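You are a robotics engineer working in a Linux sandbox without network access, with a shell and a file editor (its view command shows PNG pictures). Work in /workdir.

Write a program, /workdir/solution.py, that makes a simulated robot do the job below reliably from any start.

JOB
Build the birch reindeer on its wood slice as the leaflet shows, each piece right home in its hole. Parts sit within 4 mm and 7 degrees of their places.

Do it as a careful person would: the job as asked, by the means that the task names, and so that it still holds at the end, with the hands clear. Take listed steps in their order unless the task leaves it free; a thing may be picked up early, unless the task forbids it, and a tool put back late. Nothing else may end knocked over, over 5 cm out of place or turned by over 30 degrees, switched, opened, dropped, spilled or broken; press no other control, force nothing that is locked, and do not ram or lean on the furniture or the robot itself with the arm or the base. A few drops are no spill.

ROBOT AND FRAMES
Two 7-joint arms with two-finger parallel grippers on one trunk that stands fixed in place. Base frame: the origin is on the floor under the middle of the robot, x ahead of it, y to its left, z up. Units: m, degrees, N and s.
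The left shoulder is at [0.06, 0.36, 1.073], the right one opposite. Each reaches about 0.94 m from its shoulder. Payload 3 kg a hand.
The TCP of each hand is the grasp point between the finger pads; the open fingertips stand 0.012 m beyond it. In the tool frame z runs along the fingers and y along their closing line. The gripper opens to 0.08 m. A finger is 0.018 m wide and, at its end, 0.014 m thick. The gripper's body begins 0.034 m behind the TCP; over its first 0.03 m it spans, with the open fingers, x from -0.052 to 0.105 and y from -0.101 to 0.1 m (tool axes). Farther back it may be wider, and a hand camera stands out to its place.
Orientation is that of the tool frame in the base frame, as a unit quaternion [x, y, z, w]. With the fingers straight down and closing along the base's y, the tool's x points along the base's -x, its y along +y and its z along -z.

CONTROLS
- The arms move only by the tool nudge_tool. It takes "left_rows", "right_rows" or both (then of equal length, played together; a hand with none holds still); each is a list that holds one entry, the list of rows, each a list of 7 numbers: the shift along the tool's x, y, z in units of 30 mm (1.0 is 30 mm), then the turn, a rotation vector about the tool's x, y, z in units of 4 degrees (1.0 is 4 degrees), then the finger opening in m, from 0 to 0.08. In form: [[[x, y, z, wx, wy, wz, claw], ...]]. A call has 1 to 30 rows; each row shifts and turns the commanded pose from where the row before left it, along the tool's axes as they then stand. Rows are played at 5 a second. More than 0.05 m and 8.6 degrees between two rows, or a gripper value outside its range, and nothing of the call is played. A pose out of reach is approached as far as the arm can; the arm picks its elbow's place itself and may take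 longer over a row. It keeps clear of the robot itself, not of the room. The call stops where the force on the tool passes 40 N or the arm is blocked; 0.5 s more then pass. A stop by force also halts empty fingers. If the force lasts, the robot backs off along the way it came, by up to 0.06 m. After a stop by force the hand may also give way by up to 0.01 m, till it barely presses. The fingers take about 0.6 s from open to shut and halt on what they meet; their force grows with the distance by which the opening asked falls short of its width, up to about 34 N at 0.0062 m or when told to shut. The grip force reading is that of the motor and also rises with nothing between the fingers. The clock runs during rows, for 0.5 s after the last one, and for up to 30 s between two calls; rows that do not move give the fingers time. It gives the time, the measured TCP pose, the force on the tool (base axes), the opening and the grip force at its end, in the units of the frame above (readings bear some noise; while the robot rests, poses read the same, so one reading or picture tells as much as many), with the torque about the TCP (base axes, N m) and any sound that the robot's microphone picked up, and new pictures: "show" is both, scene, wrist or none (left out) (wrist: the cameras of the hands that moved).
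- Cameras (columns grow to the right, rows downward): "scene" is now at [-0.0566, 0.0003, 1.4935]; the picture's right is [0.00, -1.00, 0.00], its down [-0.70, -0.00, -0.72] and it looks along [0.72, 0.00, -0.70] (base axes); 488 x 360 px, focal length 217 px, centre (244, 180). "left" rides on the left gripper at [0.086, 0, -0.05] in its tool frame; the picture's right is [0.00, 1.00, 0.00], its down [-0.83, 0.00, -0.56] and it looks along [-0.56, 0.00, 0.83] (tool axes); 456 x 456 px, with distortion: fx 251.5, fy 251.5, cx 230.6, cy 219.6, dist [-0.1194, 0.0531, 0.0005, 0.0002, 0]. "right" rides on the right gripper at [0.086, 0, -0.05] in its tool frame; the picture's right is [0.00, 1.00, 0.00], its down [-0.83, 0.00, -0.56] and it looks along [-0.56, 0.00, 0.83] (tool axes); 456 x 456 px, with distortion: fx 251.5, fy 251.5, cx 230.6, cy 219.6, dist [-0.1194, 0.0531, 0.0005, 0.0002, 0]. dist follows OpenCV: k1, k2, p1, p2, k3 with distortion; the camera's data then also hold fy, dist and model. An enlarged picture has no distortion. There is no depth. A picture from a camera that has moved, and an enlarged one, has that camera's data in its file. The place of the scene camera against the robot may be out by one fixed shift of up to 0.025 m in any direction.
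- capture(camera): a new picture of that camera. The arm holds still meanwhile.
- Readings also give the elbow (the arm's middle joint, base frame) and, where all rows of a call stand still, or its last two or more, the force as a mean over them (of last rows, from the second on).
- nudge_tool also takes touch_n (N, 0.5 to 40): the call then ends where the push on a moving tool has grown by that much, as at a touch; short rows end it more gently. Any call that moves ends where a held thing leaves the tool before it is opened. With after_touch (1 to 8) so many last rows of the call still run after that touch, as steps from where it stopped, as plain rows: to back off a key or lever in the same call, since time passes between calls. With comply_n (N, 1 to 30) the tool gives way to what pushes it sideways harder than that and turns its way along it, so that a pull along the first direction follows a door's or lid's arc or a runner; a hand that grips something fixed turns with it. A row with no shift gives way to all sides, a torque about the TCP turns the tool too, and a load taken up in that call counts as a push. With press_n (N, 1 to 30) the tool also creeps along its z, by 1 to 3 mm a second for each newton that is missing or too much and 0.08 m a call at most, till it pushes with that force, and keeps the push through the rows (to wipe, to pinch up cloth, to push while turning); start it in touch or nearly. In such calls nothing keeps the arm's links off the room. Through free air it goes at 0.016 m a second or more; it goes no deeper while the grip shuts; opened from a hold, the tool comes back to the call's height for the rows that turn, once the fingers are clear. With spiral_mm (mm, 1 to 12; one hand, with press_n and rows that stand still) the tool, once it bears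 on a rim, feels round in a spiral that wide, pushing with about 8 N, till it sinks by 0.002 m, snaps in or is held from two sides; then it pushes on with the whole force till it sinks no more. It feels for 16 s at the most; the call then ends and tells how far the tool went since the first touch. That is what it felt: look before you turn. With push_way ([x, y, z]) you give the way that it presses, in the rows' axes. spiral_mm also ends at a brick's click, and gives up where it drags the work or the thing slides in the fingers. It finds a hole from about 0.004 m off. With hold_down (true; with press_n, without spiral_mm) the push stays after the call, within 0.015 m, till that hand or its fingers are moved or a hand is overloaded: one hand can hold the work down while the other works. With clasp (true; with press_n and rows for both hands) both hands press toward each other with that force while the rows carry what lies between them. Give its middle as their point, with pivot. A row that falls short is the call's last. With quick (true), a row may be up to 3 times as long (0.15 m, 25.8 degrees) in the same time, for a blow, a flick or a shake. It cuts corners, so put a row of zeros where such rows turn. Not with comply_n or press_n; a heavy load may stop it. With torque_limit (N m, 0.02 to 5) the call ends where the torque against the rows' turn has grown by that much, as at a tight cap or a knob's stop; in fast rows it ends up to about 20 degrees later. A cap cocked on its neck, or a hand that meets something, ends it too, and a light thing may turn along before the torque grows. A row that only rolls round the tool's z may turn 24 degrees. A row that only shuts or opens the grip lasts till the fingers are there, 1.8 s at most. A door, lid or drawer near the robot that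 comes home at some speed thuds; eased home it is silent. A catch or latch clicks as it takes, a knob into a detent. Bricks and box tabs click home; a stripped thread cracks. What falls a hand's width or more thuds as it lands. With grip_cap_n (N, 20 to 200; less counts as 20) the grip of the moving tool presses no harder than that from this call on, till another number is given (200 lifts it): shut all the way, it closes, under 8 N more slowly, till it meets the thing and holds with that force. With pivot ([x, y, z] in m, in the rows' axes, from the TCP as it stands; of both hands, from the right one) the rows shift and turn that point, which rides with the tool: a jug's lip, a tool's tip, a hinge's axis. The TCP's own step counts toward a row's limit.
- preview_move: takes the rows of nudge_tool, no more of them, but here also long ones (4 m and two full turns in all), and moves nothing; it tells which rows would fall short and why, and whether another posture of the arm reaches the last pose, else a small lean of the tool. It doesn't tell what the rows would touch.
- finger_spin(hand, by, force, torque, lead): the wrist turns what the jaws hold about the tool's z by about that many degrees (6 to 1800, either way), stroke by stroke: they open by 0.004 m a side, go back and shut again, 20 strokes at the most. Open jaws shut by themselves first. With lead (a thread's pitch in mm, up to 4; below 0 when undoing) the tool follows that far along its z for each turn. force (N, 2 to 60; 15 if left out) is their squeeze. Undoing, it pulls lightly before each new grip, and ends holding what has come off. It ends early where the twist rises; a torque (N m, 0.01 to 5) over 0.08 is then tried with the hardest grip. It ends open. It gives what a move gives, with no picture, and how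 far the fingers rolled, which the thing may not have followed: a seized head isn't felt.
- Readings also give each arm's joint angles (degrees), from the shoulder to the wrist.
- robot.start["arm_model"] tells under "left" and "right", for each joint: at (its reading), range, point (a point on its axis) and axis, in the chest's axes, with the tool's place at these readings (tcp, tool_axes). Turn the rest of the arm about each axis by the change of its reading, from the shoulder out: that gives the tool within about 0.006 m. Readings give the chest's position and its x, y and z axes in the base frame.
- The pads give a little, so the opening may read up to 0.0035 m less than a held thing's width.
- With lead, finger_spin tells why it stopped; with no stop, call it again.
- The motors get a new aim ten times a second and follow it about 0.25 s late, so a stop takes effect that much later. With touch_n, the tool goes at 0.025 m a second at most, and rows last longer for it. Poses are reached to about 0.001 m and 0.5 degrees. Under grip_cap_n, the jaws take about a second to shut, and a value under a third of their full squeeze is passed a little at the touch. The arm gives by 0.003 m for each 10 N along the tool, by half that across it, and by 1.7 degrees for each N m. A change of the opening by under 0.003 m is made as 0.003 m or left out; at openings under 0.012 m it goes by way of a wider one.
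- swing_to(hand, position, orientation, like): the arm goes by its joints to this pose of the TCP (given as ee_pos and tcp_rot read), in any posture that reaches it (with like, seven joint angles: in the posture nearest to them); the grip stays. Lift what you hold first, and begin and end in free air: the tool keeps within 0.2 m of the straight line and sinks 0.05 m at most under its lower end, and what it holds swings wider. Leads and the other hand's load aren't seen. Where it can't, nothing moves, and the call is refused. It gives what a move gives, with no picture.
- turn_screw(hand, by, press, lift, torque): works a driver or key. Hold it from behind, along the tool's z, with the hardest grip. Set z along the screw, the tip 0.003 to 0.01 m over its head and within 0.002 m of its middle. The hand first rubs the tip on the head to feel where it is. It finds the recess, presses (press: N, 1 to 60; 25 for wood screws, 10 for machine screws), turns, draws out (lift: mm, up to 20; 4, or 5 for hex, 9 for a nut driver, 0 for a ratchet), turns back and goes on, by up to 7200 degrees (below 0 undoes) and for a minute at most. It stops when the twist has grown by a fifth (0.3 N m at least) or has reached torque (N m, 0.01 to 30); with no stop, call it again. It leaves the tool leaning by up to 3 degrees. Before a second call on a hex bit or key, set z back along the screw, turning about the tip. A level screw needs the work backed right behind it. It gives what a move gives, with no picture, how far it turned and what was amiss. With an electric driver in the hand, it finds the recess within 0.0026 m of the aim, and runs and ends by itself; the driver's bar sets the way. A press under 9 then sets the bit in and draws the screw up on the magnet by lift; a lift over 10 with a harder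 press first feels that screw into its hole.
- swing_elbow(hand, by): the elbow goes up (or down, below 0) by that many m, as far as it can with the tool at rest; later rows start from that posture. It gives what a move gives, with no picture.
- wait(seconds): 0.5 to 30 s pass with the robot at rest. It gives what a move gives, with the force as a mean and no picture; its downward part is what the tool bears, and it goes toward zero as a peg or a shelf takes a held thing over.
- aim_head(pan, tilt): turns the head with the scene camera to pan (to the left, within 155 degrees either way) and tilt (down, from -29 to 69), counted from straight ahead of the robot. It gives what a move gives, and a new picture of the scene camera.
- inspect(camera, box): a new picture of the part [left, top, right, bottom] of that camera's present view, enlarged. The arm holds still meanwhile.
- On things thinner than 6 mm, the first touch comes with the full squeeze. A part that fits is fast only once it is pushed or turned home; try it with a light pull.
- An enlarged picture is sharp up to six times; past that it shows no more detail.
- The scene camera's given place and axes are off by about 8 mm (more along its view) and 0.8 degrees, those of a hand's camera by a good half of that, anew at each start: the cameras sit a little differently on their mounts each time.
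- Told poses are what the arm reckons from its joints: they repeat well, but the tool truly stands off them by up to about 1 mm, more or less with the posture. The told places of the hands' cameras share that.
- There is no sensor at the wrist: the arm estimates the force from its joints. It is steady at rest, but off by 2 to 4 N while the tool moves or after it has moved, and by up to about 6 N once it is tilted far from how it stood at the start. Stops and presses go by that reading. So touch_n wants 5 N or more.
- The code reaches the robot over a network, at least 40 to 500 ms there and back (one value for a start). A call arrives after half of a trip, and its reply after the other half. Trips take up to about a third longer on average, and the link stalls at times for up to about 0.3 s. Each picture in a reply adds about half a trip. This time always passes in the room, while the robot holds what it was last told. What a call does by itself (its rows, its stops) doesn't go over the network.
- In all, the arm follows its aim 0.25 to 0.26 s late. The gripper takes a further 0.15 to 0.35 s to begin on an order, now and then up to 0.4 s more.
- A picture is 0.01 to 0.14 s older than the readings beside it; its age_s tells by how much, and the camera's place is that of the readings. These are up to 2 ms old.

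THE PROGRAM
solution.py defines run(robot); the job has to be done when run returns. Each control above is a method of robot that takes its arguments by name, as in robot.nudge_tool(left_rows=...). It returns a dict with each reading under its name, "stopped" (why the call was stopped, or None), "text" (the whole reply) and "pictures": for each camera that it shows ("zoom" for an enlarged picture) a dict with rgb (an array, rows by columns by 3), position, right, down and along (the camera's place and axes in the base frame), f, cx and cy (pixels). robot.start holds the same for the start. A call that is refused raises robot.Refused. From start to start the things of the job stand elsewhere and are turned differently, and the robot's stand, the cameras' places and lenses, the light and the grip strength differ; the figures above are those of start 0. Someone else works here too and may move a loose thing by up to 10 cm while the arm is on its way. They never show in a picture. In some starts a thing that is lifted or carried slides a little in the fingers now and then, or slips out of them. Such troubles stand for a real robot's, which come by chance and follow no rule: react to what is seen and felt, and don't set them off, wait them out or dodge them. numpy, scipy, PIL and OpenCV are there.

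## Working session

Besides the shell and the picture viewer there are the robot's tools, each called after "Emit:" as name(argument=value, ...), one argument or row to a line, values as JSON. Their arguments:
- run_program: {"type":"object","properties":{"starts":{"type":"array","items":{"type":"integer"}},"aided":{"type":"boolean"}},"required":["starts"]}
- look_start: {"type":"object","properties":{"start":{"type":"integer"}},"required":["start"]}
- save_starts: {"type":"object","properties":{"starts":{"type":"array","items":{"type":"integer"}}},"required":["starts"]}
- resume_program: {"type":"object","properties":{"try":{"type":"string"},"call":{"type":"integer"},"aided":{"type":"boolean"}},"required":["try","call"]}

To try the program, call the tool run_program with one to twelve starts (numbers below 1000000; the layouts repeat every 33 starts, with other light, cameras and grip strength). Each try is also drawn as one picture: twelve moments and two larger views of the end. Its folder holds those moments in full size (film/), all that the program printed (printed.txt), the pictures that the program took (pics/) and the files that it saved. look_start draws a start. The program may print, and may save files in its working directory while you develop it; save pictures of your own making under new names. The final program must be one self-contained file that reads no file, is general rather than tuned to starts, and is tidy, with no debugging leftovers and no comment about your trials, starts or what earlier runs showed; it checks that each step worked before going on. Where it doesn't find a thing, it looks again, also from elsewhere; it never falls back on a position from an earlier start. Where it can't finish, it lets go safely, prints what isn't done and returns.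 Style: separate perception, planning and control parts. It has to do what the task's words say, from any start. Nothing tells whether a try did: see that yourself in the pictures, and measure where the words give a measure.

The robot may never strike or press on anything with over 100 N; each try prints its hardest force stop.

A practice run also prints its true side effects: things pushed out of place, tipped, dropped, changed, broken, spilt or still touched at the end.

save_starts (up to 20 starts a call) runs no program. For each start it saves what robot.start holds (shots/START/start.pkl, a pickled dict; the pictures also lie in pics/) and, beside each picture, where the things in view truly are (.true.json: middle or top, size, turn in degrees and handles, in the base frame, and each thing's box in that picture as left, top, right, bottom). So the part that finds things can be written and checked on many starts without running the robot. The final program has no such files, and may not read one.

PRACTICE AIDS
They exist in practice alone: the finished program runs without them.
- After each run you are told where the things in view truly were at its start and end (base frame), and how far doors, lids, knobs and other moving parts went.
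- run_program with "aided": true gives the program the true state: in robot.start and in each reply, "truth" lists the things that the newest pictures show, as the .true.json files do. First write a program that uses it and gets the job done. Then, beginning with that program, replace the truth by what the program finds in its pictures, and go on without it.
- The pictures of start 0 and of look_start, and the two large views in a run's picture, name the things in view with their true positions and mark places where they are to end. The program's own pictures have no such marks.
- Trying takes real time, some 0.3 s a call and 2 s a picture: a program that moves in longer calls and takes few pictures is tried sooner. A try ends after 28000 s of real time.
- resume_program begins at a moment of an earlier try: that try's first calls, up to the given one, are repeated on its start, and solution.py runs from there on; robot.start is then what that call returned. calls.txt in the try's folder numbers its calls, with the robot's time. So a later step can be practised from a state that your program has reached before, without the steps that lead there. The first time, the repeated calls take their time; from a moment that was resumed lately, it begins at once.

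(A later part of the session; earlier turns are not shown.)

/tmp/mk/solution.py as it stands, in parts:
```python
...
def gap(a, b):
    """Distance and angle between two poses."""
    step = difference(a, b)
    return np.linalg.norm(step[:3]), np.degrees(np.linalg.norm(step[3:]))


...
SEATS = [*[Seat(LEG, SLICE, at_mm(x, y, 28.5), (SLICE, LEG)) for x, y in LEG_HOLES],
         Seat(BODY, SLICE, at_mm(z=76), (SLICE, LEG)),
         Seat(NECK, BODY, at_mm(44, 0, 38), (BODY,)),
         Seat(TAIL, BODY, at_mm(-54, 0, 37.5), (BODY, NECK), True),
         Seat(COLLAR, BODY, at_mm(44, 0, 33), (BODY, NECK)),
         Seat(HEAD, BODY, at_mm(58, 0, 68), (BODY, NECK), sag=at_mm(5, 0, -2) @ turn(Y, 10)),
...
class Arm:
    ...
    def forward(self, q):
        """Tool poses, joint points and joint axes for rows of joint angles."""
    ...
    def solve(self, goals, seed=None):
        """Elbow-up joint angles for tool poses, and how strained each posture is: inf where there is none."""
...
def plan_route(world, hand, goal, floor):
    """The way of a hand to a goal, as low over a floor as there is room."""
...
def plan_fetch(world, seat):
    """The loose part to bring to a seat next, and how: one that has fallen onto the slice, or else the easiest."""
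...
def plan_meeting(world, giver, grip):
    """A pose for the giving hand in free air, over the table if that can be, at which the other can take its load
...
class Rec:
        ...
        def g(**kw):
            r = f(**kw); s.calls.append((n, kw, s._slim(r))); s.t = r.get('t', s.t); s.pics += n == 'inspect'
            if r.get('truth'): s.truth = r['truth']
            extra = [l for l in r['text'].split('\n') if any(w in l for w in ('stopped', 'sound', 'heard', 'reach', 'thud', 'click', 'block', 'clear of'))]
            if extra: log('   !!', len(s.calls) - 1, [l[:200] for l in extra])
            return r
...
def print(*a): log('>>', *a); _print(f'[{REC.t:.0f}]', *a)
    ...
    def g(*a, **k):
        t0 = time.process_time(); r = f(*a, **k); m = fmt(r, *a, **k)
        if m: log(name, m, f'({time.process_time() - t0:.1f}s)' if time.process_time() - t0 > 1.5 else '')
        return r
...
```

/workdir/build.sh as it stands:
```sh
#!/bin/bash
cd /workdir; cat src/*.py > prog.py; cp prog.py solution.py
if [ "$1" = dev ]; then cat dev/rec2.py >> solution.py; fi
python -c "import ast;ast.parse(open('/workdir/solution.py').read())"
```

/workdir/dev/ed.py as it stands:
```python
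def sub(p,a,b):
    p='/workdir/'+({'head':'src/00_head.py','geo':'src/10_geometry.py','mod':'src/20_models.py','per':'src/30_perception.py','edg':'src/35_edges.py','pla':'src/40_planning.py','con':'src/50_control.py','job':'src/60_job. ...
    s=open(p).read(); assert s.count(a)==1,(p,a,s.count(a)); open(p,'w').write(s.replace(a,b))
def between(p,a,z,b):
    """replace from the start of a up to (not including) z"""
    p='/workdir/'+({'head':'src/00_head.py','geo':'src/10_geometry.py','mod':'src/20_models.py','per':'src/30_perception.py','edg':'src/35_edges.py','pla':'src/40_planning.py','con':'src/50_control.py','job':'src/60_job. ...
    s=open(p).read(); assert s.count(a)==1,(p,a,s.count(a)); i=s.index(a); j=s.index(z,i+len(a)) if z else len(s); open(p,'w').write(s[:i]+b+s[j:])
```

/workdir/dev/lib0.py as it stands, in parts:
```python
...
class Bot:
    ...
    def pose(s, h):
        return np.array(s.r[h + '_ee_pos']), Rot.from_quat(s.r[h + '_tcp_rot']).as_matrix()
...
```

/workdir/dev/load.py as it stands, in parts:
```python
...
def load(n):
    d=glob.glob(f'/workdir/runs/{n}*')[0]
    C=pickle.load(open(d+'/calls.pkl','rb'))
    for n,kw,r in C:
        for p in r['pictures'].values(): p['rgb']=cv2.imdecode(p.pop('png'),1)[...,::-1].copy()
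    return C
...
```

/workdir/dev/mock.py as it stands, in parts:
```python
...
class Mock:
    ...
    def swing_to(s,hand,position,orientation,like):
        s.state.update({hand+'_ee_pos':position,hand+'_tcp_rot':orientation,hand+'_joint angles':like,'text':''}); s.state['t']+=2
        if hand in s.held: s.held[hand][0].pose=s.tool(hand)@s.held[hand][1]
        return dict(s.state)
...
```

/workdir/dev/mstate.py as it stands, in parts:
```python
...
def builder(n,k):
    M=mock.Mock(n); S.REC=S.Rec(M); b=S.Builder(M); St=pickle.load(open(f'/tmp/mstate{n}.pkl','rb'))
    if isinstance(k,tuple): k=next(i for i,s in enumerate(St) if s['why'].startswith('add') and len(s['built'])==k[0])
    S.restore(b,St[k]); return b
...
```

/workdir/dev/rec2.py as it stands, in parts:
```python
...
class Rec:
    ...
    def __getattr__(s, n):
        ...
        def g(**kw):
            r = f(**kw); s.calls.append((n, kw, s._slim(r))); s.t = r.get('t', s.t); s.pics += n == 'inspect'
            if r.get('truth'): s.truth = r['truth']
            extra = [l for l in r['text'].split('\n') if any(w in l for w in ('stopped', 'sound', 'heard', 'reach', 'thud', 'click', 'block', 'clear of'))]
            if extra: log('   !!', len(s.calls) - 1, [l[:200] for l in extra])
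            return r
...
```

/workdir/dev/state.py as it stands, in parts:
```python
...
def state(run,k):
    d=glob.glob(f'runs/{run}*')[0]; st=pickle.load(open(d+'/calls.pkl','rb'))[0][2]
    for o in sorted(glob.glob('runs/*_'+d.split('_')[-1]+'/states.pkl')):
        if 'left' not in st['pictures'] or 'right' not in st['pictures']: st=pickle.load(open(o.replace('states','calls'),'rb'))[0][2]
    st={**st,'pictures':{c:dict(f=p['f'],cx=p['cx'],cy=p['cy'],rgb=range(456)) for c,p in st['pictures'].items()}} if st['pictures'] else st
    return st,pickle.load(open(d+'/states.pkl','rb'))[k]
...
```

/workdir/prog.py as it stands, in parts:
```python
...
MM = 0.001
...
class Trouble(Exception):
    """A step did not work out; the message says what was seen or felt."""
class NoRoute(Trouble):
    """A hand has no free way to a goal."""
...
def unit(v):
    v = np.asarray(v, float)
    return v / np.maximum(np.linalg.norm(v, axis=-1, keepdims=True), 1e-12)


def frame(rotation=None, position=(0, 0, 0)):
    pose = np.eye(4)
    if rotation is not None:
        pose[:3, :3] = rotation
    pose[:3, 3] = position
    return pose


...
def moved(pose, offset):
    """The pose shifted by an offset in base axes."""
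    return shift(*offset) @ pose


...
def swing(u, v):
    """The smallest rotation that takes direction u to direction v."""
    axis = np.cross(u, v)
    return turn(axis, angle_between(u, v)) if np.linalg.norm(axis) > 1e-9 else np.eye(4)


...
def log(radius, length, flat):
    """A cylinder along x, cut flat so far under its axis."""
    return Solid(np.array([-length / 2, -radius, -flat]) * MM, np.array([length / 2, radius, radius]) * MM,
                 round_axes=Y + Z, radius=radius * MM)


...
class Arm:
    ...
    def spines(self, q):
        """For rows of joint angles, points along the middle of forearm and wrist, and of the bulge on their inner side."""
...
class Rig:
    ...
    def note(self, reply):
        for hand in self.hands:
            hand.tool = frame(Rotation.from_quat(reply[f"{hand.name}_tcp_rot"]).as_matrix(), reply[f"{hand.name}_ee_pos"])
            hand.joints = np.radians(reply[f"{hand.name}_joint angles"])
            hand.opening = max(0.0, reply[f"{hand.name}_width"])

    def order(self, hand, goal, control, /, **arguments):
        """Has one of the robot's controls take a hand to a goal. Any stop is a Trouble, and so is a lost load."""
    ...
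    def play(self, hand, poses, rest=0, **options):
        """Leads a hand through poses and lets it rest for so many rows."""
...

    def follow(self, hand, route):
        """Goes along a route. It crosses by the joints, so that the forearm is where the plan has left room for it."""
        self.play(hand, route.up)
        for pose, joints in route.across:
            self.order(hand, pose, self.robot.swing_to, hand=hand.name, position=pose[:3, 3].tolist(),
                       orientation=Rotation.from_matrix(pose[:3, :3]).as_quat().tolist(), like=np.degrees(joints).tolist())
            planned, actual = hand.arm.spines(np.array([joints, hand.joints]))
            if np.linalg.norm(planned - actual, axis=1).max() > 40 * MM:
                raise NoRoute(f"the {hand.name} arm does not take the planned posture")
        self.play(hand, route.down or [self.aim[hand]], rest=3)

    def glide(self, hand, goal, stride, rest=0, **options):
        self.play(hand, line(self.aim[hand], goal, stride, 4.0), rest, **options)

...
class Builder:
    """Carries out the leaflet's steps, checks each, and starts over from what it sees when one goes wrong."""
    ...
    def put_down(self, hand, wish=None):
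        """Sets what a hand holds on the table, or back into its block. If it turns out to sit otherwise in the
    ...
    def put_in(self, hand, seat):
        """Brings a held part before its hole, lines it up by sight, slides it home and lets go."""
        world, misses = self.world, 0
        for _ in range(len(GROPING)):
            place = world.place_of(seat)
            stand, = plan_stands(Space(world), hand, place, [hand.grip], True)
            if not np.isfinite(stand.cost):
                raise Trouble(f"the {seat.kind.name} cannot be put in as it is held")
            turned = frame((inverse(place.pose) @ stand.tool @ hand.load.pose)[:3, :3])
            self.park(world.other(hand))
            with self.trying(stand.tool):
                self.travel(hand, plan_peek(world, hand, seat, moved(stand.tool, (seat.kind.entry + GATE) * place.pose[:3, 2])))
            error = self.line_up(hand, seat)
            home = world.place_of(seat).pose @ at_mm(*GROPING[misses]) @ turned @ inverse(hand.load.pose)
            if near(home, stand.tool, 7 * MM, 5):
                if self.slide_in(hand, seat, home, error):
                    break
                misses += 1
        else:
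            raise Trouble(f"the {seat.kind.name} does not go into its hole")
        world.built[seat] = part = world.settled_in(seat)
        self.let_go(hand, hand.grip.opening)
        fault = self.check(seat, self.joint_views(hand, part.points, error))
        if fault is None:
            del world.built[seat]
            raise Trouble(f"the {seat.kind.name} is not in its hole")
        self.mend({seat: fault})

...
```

```bash
cd /workdir && export OMP_NUM_THREADS=1 && cat > /tmp/a.py <<'E'
import sys; sys.path.insert(0,'/workdir/dev'); sys.path.insert(0,'/workdir'); import state
from solution import *
from builtins import print
b=state.builder('047_start214',29); w=b.world
part,tr=plan_fetch(w,SEATS[10]); g=tr.passes[0]; print(g.pose.round(2))
b=state.builder('047_start214',30); w=b.world; h=w.left
goal=plan_meeting(w,h,g); print(goal[:3],np.degrees(h.arm.solve([goal])[0]), np.degrees(h.arm.limits))
for fl in (0.11,0.19,0.3):
    r=plan_route(w,h,goal,fl); print(fl,'up',r.up[-1][:3,3],np.degrees(h.arm.solve([r.up[-1]],h.joints)[0]))
    for p,q in r.across: print('   ',p[:3,3]*1e3,p[:3,2],np.degrees(q),gap(h.arm.forward(q[None])[0][0],p))
E
python /tmp/a.py; grep -c . runs/047_start214/log.txt;  awk '$1>=1545' runs/047_start214/log.txt | grep -E "plan_fetch|>>|-- S|find a" | cut -c1-150 | head -50
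```

```text
[[ 0.87 -0.   -0.5   0.02]
 [-0.   -1.    0.    0.  ]
 [-0.5   0.   -0.87  0.02]
 [ 0.    0.    0.    1.  ]]
[[-0.25 -0.87 -0.43  0.64]
 [-0.43  0.5  -0.75  0.2 ]
 [ 0.87 -0.   -0.5   0.96]] [[-1.29 34.45  1.88 93.22 47.96 91.51 43.87]] [[-164.  -99. -164.    6. -164.  -33. -209.]
 [ 164.   99.  164.  174.  164.  179.  119.]]
0.11 up [ 0.76 -0.13  1.11] [[ 43.83  41.41  -6.14  68.13 -62.07  42.78 -93.58]]
    [ 734.25  150.13 1021.59] [-0.01  0.14 -0.99] [ 20.57  33.22  -1.91  77.73  -6.57  72.54 -19.34] (np.float64(1.2412670766236366e-16), np.float64(5.540564833400773e-16))
    [ 640.    200.   1107.53] [-0.43 -0.75 -0.5 ] [ -2.68  25.03   2.32  87.33  48.94 102.3   54.9 ] (np.float64(4.45486166706398e-08), np.float64(2.6389250661012665e-05))
0.19 up [ 0.76 -0.13  1.11] [[ 43.83  41.41  -6.14  68.13 -62.07  42.78 -93.58]]
    [ 734.25  150.13 1021.59] [-0.01  0.14 -0.99] [ 20.57  33.22  -1.91  77.73  -6.57  72.54 -19.34] (np.float64(1.2412670766236366e-16), np.float64(5.540564833400773e-16))
    [ 640.    200.   1107.53] [-0.43 -0.75 -0.5 ] [ -2.68  25.03   2.32  87.33  48.94 102.3   54.9 ] (np.float64(4.45486166706398e-08), np.float64(2.6389250661012665e-05))
0.3 up [ 0.76 -0.13  1.14] [[ 43.76  40.31  -5.79  66.25 -59.72  44.41 -97.18]]
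    [ 735.58  145.22 1049.04] [-0.    0.11 -0.99] [ 20.44  32.15  -1.75  75.57  -5.11  74.57 -19.87] (np.float64(5.551115123125783e-17), np.float64(3.775986896006043e-15))
    [ 640.    200.   1137.53] [-0.43 -0.75 -0.5 ] [ -2.88  24.     2.29  84.89  49.51 104.73  57.45] (np.float64(4.1178844121777845e-08), np.float64(2.5303013058881824e-05))
852
1646.3 find antler block[747 -56 759]8 leg block[668 414 759]93 antler[ 758 -126  760]7 nose[703 256 766]0 (4.5s)
1646.3 -- S43 call 991 add antler
1646.3 plan_fetch antler left 10.1 tilt 60 grip [ 3.  0. 42.] P 
1674.1 -- S44 call 1006 pass_on
1678.8 >> Setback: a move of the left hand was refused: it found no way there; nothing moved.
1678.8 -- S45 call 1008 take_stock
1678.8 -- S46 call 1008 put_down
1779.4 find antler block[749 -56 759]-172 leg block[668 415 759]93 antler[ 760 -126  760]10 nose[703 257 766]0 (2.7s)
1779.4 -- S47 call 1072 add antler
1779.4 plan_fetch antler left 10.3 tilt 60 grip [ 3.  0. 42.] P 
1811.8 -- S48 call 1089 pass_on
1816.4 >> Setback: a move of the left hand was refused: it found no way there; nothing moved.
1816.4 -- S49 call 1091 take_stock
1816.4 -- S50 call 1091 put_down
1922.3 find antler block[749 -56 759]-171 leg block[668 415 759]93 antler[ 760 -125  760]7 nose[703 257 766]0 (3.0s)
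1922.3 -- S51 call 1158 add antler
1922.3 plan_fetch antler left 10.1 tilt 60 grip [ 3.  0. 42.] P 
1950.5 -- S52 call 1173 pass_on
1956.3 >> Setback: a move of the left hand was refused: it found no way there; nothing moved.
1956.3 -- S53 call 1176 take_stock
1956.3 -- S54 call 1176 put_down
2061.1 find antler block[749 -55 759]-171 leg block[668 414 759]93 nose[703 256 766]0 antler[913 -99 752]-170! (13.8s)
2061.1 -- S55 call 1240 add antler
2061.1 plan_fetch antler right 13.6 tilt 35 grip [13.  0. 37.] PP 
2098.1 -- S56 call 1254 pass_on
2101.7 >> Setback: a move of the right hand was refused: it found no way there; nothing moved.
2101.7 -- S57 call 1255 take_stock
2101.7 -- S58 call 1255 put_down
2195.4 find antler block[748 -54 759]9 leg block[668 415 759]94 nose[703 256 766]0 antler[915 -98 752]-171! (17.5s)
2195.4 -- S59 call 1316 add antler
2195.4 plan_fetch antler right 13.7 tilt 35 grip [13.  0. 37.] PP 
2242.1 -- S60 call 1333 pass_on
2245.8 >> Setback: a move of the right hand was refused: it found no way there; nothing moved.
2245.8 -- S61 call 1334 take_stock
2245.8 -- S62 call 1334 put_down
2336.1 find antler block[749 -55 759]-171 leg block[668 415 759]94 nose[703 256 766]0 antler[912 -98 752]-166! (13.0s)
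2336.1 -- S63 call 1392 add antler
2336.1 plan_fetch antler right 13.6 tilt 35 grip [13.  0. 37.] PP 
2372.3 -- S64 call 1406 pass_on
2376.0 >> Setback: a move of the right hand was refused: it found no way there; nothing moved.
2376.0 -- S65 call 1407 take_stock
2376.0 -- S66 call 1407 put_down
2469.9 find antler block[749 -55 759]-172 leg block[668 414 759]94 nose[703 256 766]0 antler[914 -97 752]-169! (13.2s)
2469.9 -- S67 call 1468 add antler
2469.9 plan_fetch antler right 13.6 tilt 35 grip [13.  0. 37.] PP 
2513.3 -- S68 call 1485 pass_on
2516.8 >> Setback: a move of the right hand was refused: it found no way there; nothing moved.
2516.8 -- S69 call 1486 take_stock
2516.8 -- S70 call 1486 put_down
2610.5 find antler block[749 -56 759]-172 leg block[668 414 759]93 nose[703 257 766]0 antler[914 -97 753]-169! (11.4s)
```

```bash
cd /workdir && export OMP_NUM_THREADS=1 && cat >> /tmp/a.py <<'E'
def prof(h,qa,qb):
    P=h.arm.forward(np.linspace(qa,qb,15))[0][:,:3,3]; u=unit(P[-1]-P[0]); d=P-P[0]; off=np.linalg.norm(d-np.outer(d@u,u),axis=1).max()
    return f'sink {(min(P[0,2],P[-1,2])-P[:,2].min())*1e3:.0f} off {off*1e3:.0f} dq {np.degrees(qb-qa).round()}'
r=plan_route(w,h,goal,0.11); q=h.arm.solve([r.up[-1]],h.joints)[0][0]
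for p,qq in r.across: print(prof(h,q,qq)); q=qq
b=state.builder('047_start214',55); w=b.world
part,tr=plan_fetch(w,SEATS[10]); g=tr.passes[0]
b=state.builder('047_start214',56); w=b.world; h=w.right
goal=plan_meeting(w,h,g)
r=plan_route(w,h,goal,0.11); q=h.arm.solve([r.up[-1]],h.joints)[0][0]; print(np.degrees(q),r.up[-1][:3,3])
for p,qq in r.across: print(prof(h,q,qq),np.degrees(qq),p[:3,3]); q=qq
import pickle,glob
rows=[]
for f in sorted(glob.glob('runs/04[0-7]*/calls.pkl')):
    C=pickle.load(open(f,'rb'))
    for i in range(1,len(C)):
        if C[i][0]=='swing_to':
            n=C[i][1]['hand']; hh=getattr(w,n); qa=np.radians(C[i-1][2][n+'_joint angles']); qb=np.radians(C[i][2][n+'_joint angles'])
            P=hh.arm.forward(np.linspace(qa,qb,15))[0][:,:3,3]; u=unit(P[-1]-P[0]); d=P-P[0]
            rows.append([(min(P[0,2],P[-1,2])-P[:,2].min())*1e3,np.linalg.norm(d-np.outer(d@u,u),axis=1).max()*1e3,C[i][2]['t']-C[i-1][2]['t']])
rows=np.array(rows); print(len(rows)); print(np.sort(rows[:,0])[-25:].round()); print(np.sort(rows[:,1])[-15:].round())
E
python /tmp/a.py | tail -12
```

```text
    [ 734.25  150.13 1021.59] [-0.01  0.14 -0.99] [ 20.57  33.22  -1.91  77.73  -6.57  72.54 -19.34] (np.float64(1.2412670766236366e-16), np.float64(5.540564833400773e-16))
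    [ 640.    200.   1107.53] [-0.43 -0.75 -0.5 ] [ -2.68  25.03   2.32  87.33  48.94 102.3   54.9 ] (np.float64(4.45486166706398e-08), np.float64(2.6389250661012665e-05))
0.19 up [ 0.76 -0.13  1.11] [[ 43.83  41.41  -6.14  68.13 -62.07  42.78 -93.58]]
    [ 734.25  150.13 1021.59] [-0.01  0.14 -0.99] [ 20.57  33.22  -1.91  77.73  -6.57  72.54 -19.34] (np.float64(1.2412670766236366e-16), np.float64(5.540564833400773e-16))
    [ 640.    200.   1107.53] [-0.43 -0.75 -0.5 ] [ -2.68  25.03   2.32  87.33  48.94 102.3   54.9 ] (np.float64(4.45486166706398e-08), np.float64(2.6389250661012665e-05))
0.3 up [ 0.76 -0.13  1.14] [[ 43.76  40.31  -5.79  66.25 -59.72  44.41 -97.18]]
    [ 735.58  145.22 1049.04] [-0.    0.11 -0.99] [ 20.44  32.15  -1.75  75.57  -5.11  74.57 -19.87] (np.float64(5.551115123125783e-17), np.float64(3.775986896006043e-15))
    [ 640.    200.   1137.53] [-0.43 -0.75 -0.5 ] [ -2.88  24.     2.29  84.89  49.51 104.73  57.45] (np.float64(4.1178844121777845e-08), np.float64(2.5303013058881824e-05))
sink 0 off 37 dq [-23.  -8.   4.  10.  56.  30.  74.]
sink 3 off 36 dq [-23.  -8.   4.  10.  56.  30.  74.]
[  16.85   43.19    1.27   66.03   -8.19   36.93 -167.62] [ 0.88 -0.11  1.08]
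sink 0 off 22 dq [20. -8.  3.  7. 45. 14. 98.] [ 36.37  35.31   3.97  72.81  36.83  50.71 -69.36] [0.64 0.2  1.1 ]Traceback (most recent call last):
  File "/tmp/a.py", line 28, in <module>
    n=C[i][1]['hand']; hh=getattr(w,n); qa=np.radians(C[i-1][2][n+'_joint angles']); qb=np.radians(C[i][2][n+'_joint angles'])
                                                      ~~~~~~~~~^^^^^^^^^^^^^^^^^^^
KeyError: 'left_joint angles'
```

```bash
cd /workdir && export OMP_NUM_THREADS=1 && cat > /tmp/exp.py <<'E'
def _run(robot):
    b=Builder(robot); w=b.world; h=w.left; rig=b.rig
    goal=frame(np.array([[-0.25,-0.866,-0.433],[-0.433,0.5,-0.75],[0.866,0,-0.5]]),(0.64,0.2,0.96)); goal[:3,:3]=Rotation.from_matrix(goal[:3,:3]).as_matrix()
    r=plan_route(w,h,goal,0.11); rig.play(h,r.up,rest=2); T0,q0=h.tool,h.joints
    def sw(T,q,tag,back=True):
        try:
            kw={} if q is None else dict(like=np.degrees(q).tolist())
            rep=robot.swing_to(hand='left',position=T[:3,3].tolist(),orientation=Rotation.from_matrix(T[:3,:3]).as_quat().tolist(),**kw); rig.note(rep)
            print(tag,'ok',T[:3,3].round(3),np.degrees(h.joints).round())
            if back and not sw(T0,q0,'   back',False): raise Trouble('stuck')
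            return True
        except robot.Refused as e: print(tag,'REFUSED',T[:3,3].round(3),e); return False
    T1,q1=r.across[0]
    sw(T1,q1,'as planned'); sw(T1,None,'no like')
    for dz in (0.03,0.06,0.1,0.15):
        T=moved(T1,dz*Z)
        if sw(T,h.arm.solve([T],q1)[0][0],f'dz{dz}'): break
    for f in (0.75,0.5,0.25):
        q=q0+f*(q1-q0)
        if sw(h.arm.forward(q[None])[0][0],q,f'f{f}'): break
    sw(*r.across[1],'second directly')
    for f in np.linspace(0,1,7)[1:]:
        q=q0+f*(q1-q0)
        if not sw(h.arm.forward(q[None])[0][0],q,f'step{f:.2f}',False): break
E
python dev/state.py 047_start214 30 /tmp/exp.py; tail -3 /tmp/mk/all.txt | cut -c1-200
```

```text
resume at call 789 pass_on
30: body right 0.1 | neck left 0.0 | tail left 0.2 | collar right 0.0 | head left 0.1 | antler right 0.5 | antler right 0.0 | nose right 1.3 >> The reindeer is built, and eve
31: body right 0.2 | neck left 0.5 | tail right 0.0 | collar left 3.7 | head right 1.2 | antler right 0.7 | antler right 0.0 | nose right 1.0 >> The reindeer is built, and eve
32: body right 0.3 | neck left 0.0 | tail right 0.2 | collar left 0.0 | head left 0.0 | antler right 0.9 | antler right 0.5 | nose left 1.3 >> The reindeer is built, and eve
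```

Emit:
resume_program(
  try="047_start214",
  call=789,
  aided=true,
)

```text
start 214: the program ran to its end; ended at 1309 s after 17 calls; force stops 0; side effects: rd antler0 is still touched; picture: runs/048_start214/film.png
truly, at the start (base frame, m): small birch slice middle [0.806, 0.137, 0.752], turned 83.0 degrees; thin birch leg middle [0.638, 0.469, 0.788], turned -88.0 degrees; thin birch leg middle [0.698, 0.471, 0.788], turned -88.0 degrees; thin birch leg middle [0.64, 0.414, 0.788], turned -88.0 degrees; thin birch leg middle [0.7, 0.416, 0.788], turned -88.0 degrees; reindeer body middle [0.853, -0.081, 0.761], turned 104.0 degrees; thick birch neck middle [0.691, 0.07, 0.77], turned 123.0 degrees; red collar ring middle [0.643, 0.029, 0.747], turned -68.0 degrees; reindeer head middle [0.822, 0.303, 0.757], turned 61.0 degrees; brown antler middle [0.772, -0.126, 0.781], turned 7.0 degrees; brown antler middle [0.767, -0.081, 0.781], turned 7.0 degrees; red nose middle [0.704, 0.257, 0.758], turned 130.0 degrees; white pompom tail middle [0.676, 0.134, 0.76], turned 164.0 degrees; antler block middle [0.746, -0.056, 0.75], turned 7.0 degrees; leg block middle [0.67, 0.415, 0.75], turned -88.0 degrees; boxwood pick middle [0.668, 0.56, 0.773], turned -90.0 degrees
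truly, at the end (base frame, m): small birch slice middle [0.806, 0.137, 0.752], turned 83.0 degrees; thin birch leg middle [0.822, 0.177, 0.792], turned 83.0 degrees; thin birch leg middle [0.789, 0.097, 0.792], turned 173.0 degrees; thin birch leg middle [0.811, 0.094, 0.792], turned -19.0 degrees; thin birch leg middle [0.8, 0.18, 0.792], turned -15.0 degrees; reindeer body middle [0.805, 0.137, 0.844], turned 83.0 degrees; thick birch neck middle [0.8, 0.092, 0.878], turned 128.0 degrees; red collar ring middle [0.801, 0.093, 0.873], turned 91.0 degrees; reindeer head middle [0.797, 0.075, 0.909], turned 83.0 degrees; brown antler middle [0.744, 0.145, 0.995], turned 131.0 degrees; brown antler middle [0.823, 0.078, 0.947], turned -7.0 degrees; red nose middle [0.704, 0.257, 0.758], turned 130.0 degrees; white pompom tail middle [0.812, 0.191, 0.868], turned 172.0 degrees; antler block middle [0.747, -0.056, 0.75], turned 7.0 degrees; reindeer leaflet middle [1.022, 0.078, 0.873], turned -92.0 degrees; leg block middle [0.669, 0.415, 0.75], turned -88.0 degrees
[1290] as planned REFUSED [0.73 0.15 1.02] it found no way there; nothing moved
[1293] no like ok [0.73 0.15 1.02] [ 57.  48. -58.  76.  32.  78. -39.]
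[1296]    back ok [ 0.76 -0.13  1.11] [ 42.  41.  -3.  68. -64.  44. -93.]
[1296] dz0.03 REFUSED [0.73 0.15 1.05] it found no way there; nothing moved
[1296] dz0.06 REFUSED [0.73 0.15 1.08] it found no way there; nothing moved
[1296] dz0.1 REFUSED [0.73 0.15 1.12] it found no way there; nothing moved
[1296] dz0.15 REFUSED [0.73 0.15 1.17] it found no way there; nothing moved
[1299] f0.75 ok [0.76 0.11 1.04] [ 26.  35.  -2.  75. -21.  65. -38.]
[1302]    back ok [ 0.76 -0.13  1.11] [ 42.  41.  -3.  68. -64.  44. -93.]
[1302] second directly REFUSED [0.64 0.2  1.11] it found no way there; nothing moved
[1303] step0.17 ok [ 0.78 -0.07  1.09] [ 38.  40.  -2.  69. -54.  49. -82.]
[1304] step0.33 ok [ 0.78 -0.01  1.08] [ 34.  39.  -2.  71. -45.  54. -69.]
[1305] step0.50 ok [0.78 0.04 1.06] [ 31.  37.  -2.  73. -36.  58. -56.]
[1306] step0.67 ok [0.77 0.09 1.04] [ 27.  36.  -2.  74. -26.  63. -44.]
[1307] step0.83 ok [0.75 0.12 1.03] [ 24.  35.  -2.  76. -16.  68. -32.]
[1308] step1.00 ok [0.73 0.15 1.02] [ 21.  33.  -2.  78.  -6.  73. -19.]
real 23s cpu 1s calls 12 pics 0
```

```bash
cd /workdir && export OMP_NUM_THREADS=1 && python - <<'E'
import sys; sys.path.insert(0,'dev')
from ed import *
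between('con','''    def follow(self, hand, route):''','''    def glide(''','''    def swing(self, hand, pose, joints, halvings=3):
        """Goes to a pose by the joints; in shorter stages, if the robot finds no way at one go."""
        try:
            self.order(hand, pose, self.robot.swing_to, hand=hand.name, position=pose[:3, 3].tolist(),
                       orientation=Rotation.from_matrix(pose[:3, :3]).as_quat().tolist(), like=np.degrees(joints).tolist())
        except Refusal:
            if not halvings:
                raise
            middle = (hand.joints + joints) / 2
            self.swing(hand, hand.arm.forward(middle[None])[0][0], middle, halvings - 1)
            self.swing(hand, pose, joints, halvings - 1)
        planned, actual = hand.arm.spines(np.array([joints, hand.joints]))
        if np.linalg.norm(planned - actual, axis=1).max() > 40 * MM:
            raise NoRoute(f"the {hand.name} arm does not take the planned posture")

    def follow(self, hand, route):
        """Goes along a route. It crosses by the joints, so that the forearm is where the plan has left room for it."""
        self.play(hand, route.up)
        for pose, joints in route.across:
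            self.swing(hand, pose, joints)
        self.play(hand, route.down or [self.aim[hand]], rest=3)

''')
sub('job','''            if not np.isfinite(stand.cost):
                raise Trouble(f"the {seat.kind.name} cannot be put in as it is held")''','''            if not np.isfinite(stand.cost):
                self.put_down(hand)
                raise Trouble(f"the {seat.kind.name} cannot be put in as it is held")''')
sub('rec','''            r = f(**kw); s.calls''','''            try: r = f(**kw)
            except s.Refused as e: log('   !! refused', n, str(e)[:60]); raise
            s.calls''')
E
python dev/state.py 047_start214 29
```

```text
resume at call 772 add antler
```

Emit:
resume_program(
  try="047_start214",
  call=772,
  aided=true,
)

```text
start 214: the program ran to its end; ended at 1486 s after 141 calls; force stops 0; side effects: none; picture: runs/049_start214/film.png
truly, at the start (base frame, m): small birch slice middle [0.806, 0.137, 0.752], turned 83.0 degrees; thin birch leg middle [0.638, 0.469, 0.788], turned -88.0 degrees; thin birch leg middle [0.698, 0.471, 0.788], turned -88.0 degrees; thin birch leg middle [0.64, 0.414, 0.788], turned -88.0 degrees; thin birch leg middle [0.7, 0.416, 0.788], turned -88.0 degrees; reindeer body middle [0.853, -0.081, 0.761], turned 104.0 degrees; thick birch neck middle [0.691, 0.07, 0.77], turned 123.0 degrees; red collar ring middle [0.643, 0.029, 0.747], turned -68.0 degrees; reindeer head middle [0.822, 0.303, 0.757], turned 61.0 degrees; brown antler middle [0.772, -0.126, 0.781], turned 7.0 degrees; brown antler middle [0.767, -0.081, 0.781], turned 7.0 degrees; red nose middle [0.704, 0.257, 0.758], turned 130.0 degrees; white pompom tail middle [0.676, 0.134, 0.76], turned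 164.0 degrees; antler block middle [0.746, -0.056, 0.75], turned 7.0 degrees; leg block middle [0.67, 0.415, 0.75], turned -88.0 degrees; boxwood pick middle [0.668, 0.56, 0.773], turned -90.0 degrees
truly, at the end (base frame, m): small birch slice middle [0.806, 0.137, 0.752], turned 83.0 degrees; thin birch leg middle [0.822, 0.177, 0.792], turned 83.0 degrees; thin birch leg middle [0.789, 0.097, 0.792], turned 173.0 degrees; thin birch leg middle [0.811, 0.094, 0.792], turned -19.0 degrees; thin birch leg middle [0.8, 0.18, 0.792], turned -15.0 degrees; reindeer body middle [0.805, 0.137, 0.844], turned 83.0 degrees; thick birch neck middle [0.8, 0.092, 0.878], turned 128.0 degrees; red collar ring middle [0.801, 0.093, 0.873], turned 91.0 degrees; reindeer head middle [0.798, 0.075, 0.909], turned 83.0 degrees; brown antler middle [0.773, 0.084, 0.947], turned 172.0 degrees; brown antler middle [0.824, 0.077, 0.947], turned -7.0 degrees; red nose middle [0.793, 0.038, 0.899], turned 166.0 degrees; white pompom tail middle [0.812, 0.191, 0.868], turned 172.0 degrees; boxwood pick middle [0.668, 0.56, 0.773], turned -90.0 degrees; leg block middle [0.669, 0.415, 0.75], turned -88.0 degrees; brass candle cup middle [0.647, 0.635, 0.756], turned -90.0 degrees
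[1372] The antler is in.
[1450] The nose is in.
[1486] The reindeer is built, and every piece was seen in its place.
real 203s cpu 28s calls 141 pics 27
```

```bash
cd /workdir && export OMP_NUM_THREADS=1 && ./build.sh dev && cat dev/tsv.py && ls dev/sv | wc -l && ls dev/sv | head -70 | tr '\n' ' '
```

```text
"""tsv.py [names]: runs find_parts on recorded surveys; prints differences from the record and antler candidates."""
import sys,time; sys.path.insert(0,'/workdir/dev')
from surveys import *
cands=[]
_c=Survey.candidates
def c(s,t,*a):
    r=_c(s,t,*a); cands.extend(r); return r
Survey.candidates=c
V='-v' in sys.argv
for name in [n for n in names() if any(a in n for a in sys.argv[1:] if a!='-v') or len(sys.argv)<=1+V]:
    b,views,things=get(name); w=b.world; cands.clear(); t0=time.time(); b.find_parts(views)
    old=[(n,p) for n,p in things][len(w.reindeer):]; new=[(t.kind.name,t.pose) for t in w.loose]
    same=lambda a,b: a[0]==b[0] and np.linalg.norm(a[1][:3,3]-b[1][:3,3])<0.008
    f=lambda a: f"{a[0]}{(a[1][:3,3]*1e3).round().astype(int)}"+('' if a[1][2,2]>.99 else '!')
    miss=[k.name for k in KINDS if sum(t.kind is k for t in w.things())<k.count]
    print(name,len(views),f'{time.time()-t0:.0f}s','LOST',[f(a) for a in old if not any(same(a,x) for x in new)],'NEW',[f(a) for a in new if not any(same(a,x) for x in old)],'MISSING',miss)
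    if V:
        for kinds in ((ANTLER,),(ANTLER_BLOCK,)):
            out=[]
            for s,p,t in sorted([x for x in cands if x[2].kind in kinds],key=lambda x:-x[0]):
                if all(np.linalg.norm(p[:3,3]-q[:3,3])>0.025 for _,q in out): out.append((s,p))
            print('     ',' '.join(f"{s:.2f}{(p[:3,3]*1e3).round().astype(int)}"+('' if p[2,2]>.9 else '!') for s,p in out[:5 if ANTLER in kinds else 2]))
68
020_start53_0.pkl 020_start53_1.pkl 020_start53_2.pkl 020_start65_0.pkl 020_start65_1.pkl 020_start65_2.pkl 025_start82_0.pkl 025_start82_1.pkl 025_start82_2.pkl 025_start90_0.pkl 025_start94_0.pkl 025_start94_1.pkl 025_start94_2.pkl 025_start95_0.pkl 028_start70_0.pkl 028_start75_0.pkl 028_start75_1.pkl 028_start79_0.pkl 028_start82_0.pkl 028_start82_1.pkl 028_start82_2.pkl 028_start93_0.pkl 028_start93_1.pkl 028_start93_2.pkl 030_start82_0.pkl 030_start82_1.pkl 030_start82_2.pkl 031_start101_0.pkl 031_start101_1.pkl 031_start101_2.pkl 031_start102_0.pkl 031_start105_0.pkl 031_start106_0.pkl 031_start107_0.pkl 031_start107_1.pkl 031_start115_0.pkl 031_start115_1.pkl 031_start115_2.pkl 031_start115_3.pkl 035_start142_0.pkl 035_start143_0.pkl 035_start143_1.pkl 035_start144_0.pkl 035_start144_1.pkl 035_start146_0.pkl 035_start147_0.pkl 035_start149_0.pkl 035_start149_1.pkl 035_start149_2.pkl 035_start149_4.pkl 035_start150_0.pkl 038_0.pkl 038_1.pkl 038_2.pkl 040_start151_0.pkl 040_start151_1.pkl 040_start153_0.pkl 040_start153_1.pkl 040_start153_2.pkl 040_start154_0.pkl 040_start154_1.pkl 040_start154_2.pkl 040_start155_0.pkl 040_start155_1.pkl 040_start157_0.pkl 040_start162_0.pkl 040_start163_0.pkl 040_start163_1.pkl 
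```

```bash
cd /workdir && export OMP_NUM_THREADS=1 && (python dev/tsv.py 020_ 025_ 028_ 030_ > /tmp/s1.txt 2>&1 & python dev/tsv.py 031_ 035_ 038_ 040_ > /tmp/s2.txt 2>&1; wait); cat /tmp/s1.txt /tmp/s2.txt | wc -l; cat /tmp/s1.txt /tmp/s2.txt | grep -v "LOST \[\] NEW \[\] MISSING \[\]" | cut -c1-200
```

```text
68
031_start107_0 10 10s LOST ['antler[783 422 760]'] NEW ['antler[ 714 -315  760]'] MISSING []
031_start115_1 10 8s LOST [] NEW ['antler block[745 -56 760]'] MISSING []
031_start115_3 10 16s LOST ['antler[894 536 760]'] NEW ['antler[ 714 -154  742]!'] MISSING []
035_start149_1 10 7s LOST ['leg[756 106 826]!'] NEW ['leg[792  70 770]!'] MISSING []
035_start149_2 10 7s LOST ['leg[754 109 821]!'] NEW ['leg[792  70 770]!'] MISSING []
035_start149_4 10 7s LOST ['leg[ 596 -181  809]!'] NEW ['leg[792  70 770]!'] MISSING []
038_1 10 7s LOST ['leg[ 893 -120  763]!'] NEW ['leg[761  67 806]'] MISSING []
038_2 10 7s LOST ['leg[ 895 -117  757]!'] NEW ['leg[761  67 806]'] MISSING []
040_start153_0 10 10s LOST ['tail[706 514 769]'] NEW ['tail[ 834 -142  769]'] MISSING []
040_start153_1 10 5s LOST ['head[869 371 776]!'] NEW ['head[748 253 754]'] MISSING []
040_start153_2 10 5s LOST ['head[700 509 776]!'] NEW ['head[748 254 754]'] MISSING []
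```

```bash
cd /workdir && ./build.sh && cp solution.py /tmp/final_v2.py && awk 'length>130' solution.py | wc -l && grep -c "" solution.py && grep -n -E "pickle|open\(|log\(\"|traceback|truth" solution.py | head; python -c "import solution; print('ok')"
```

```text
0
2684
ok
```

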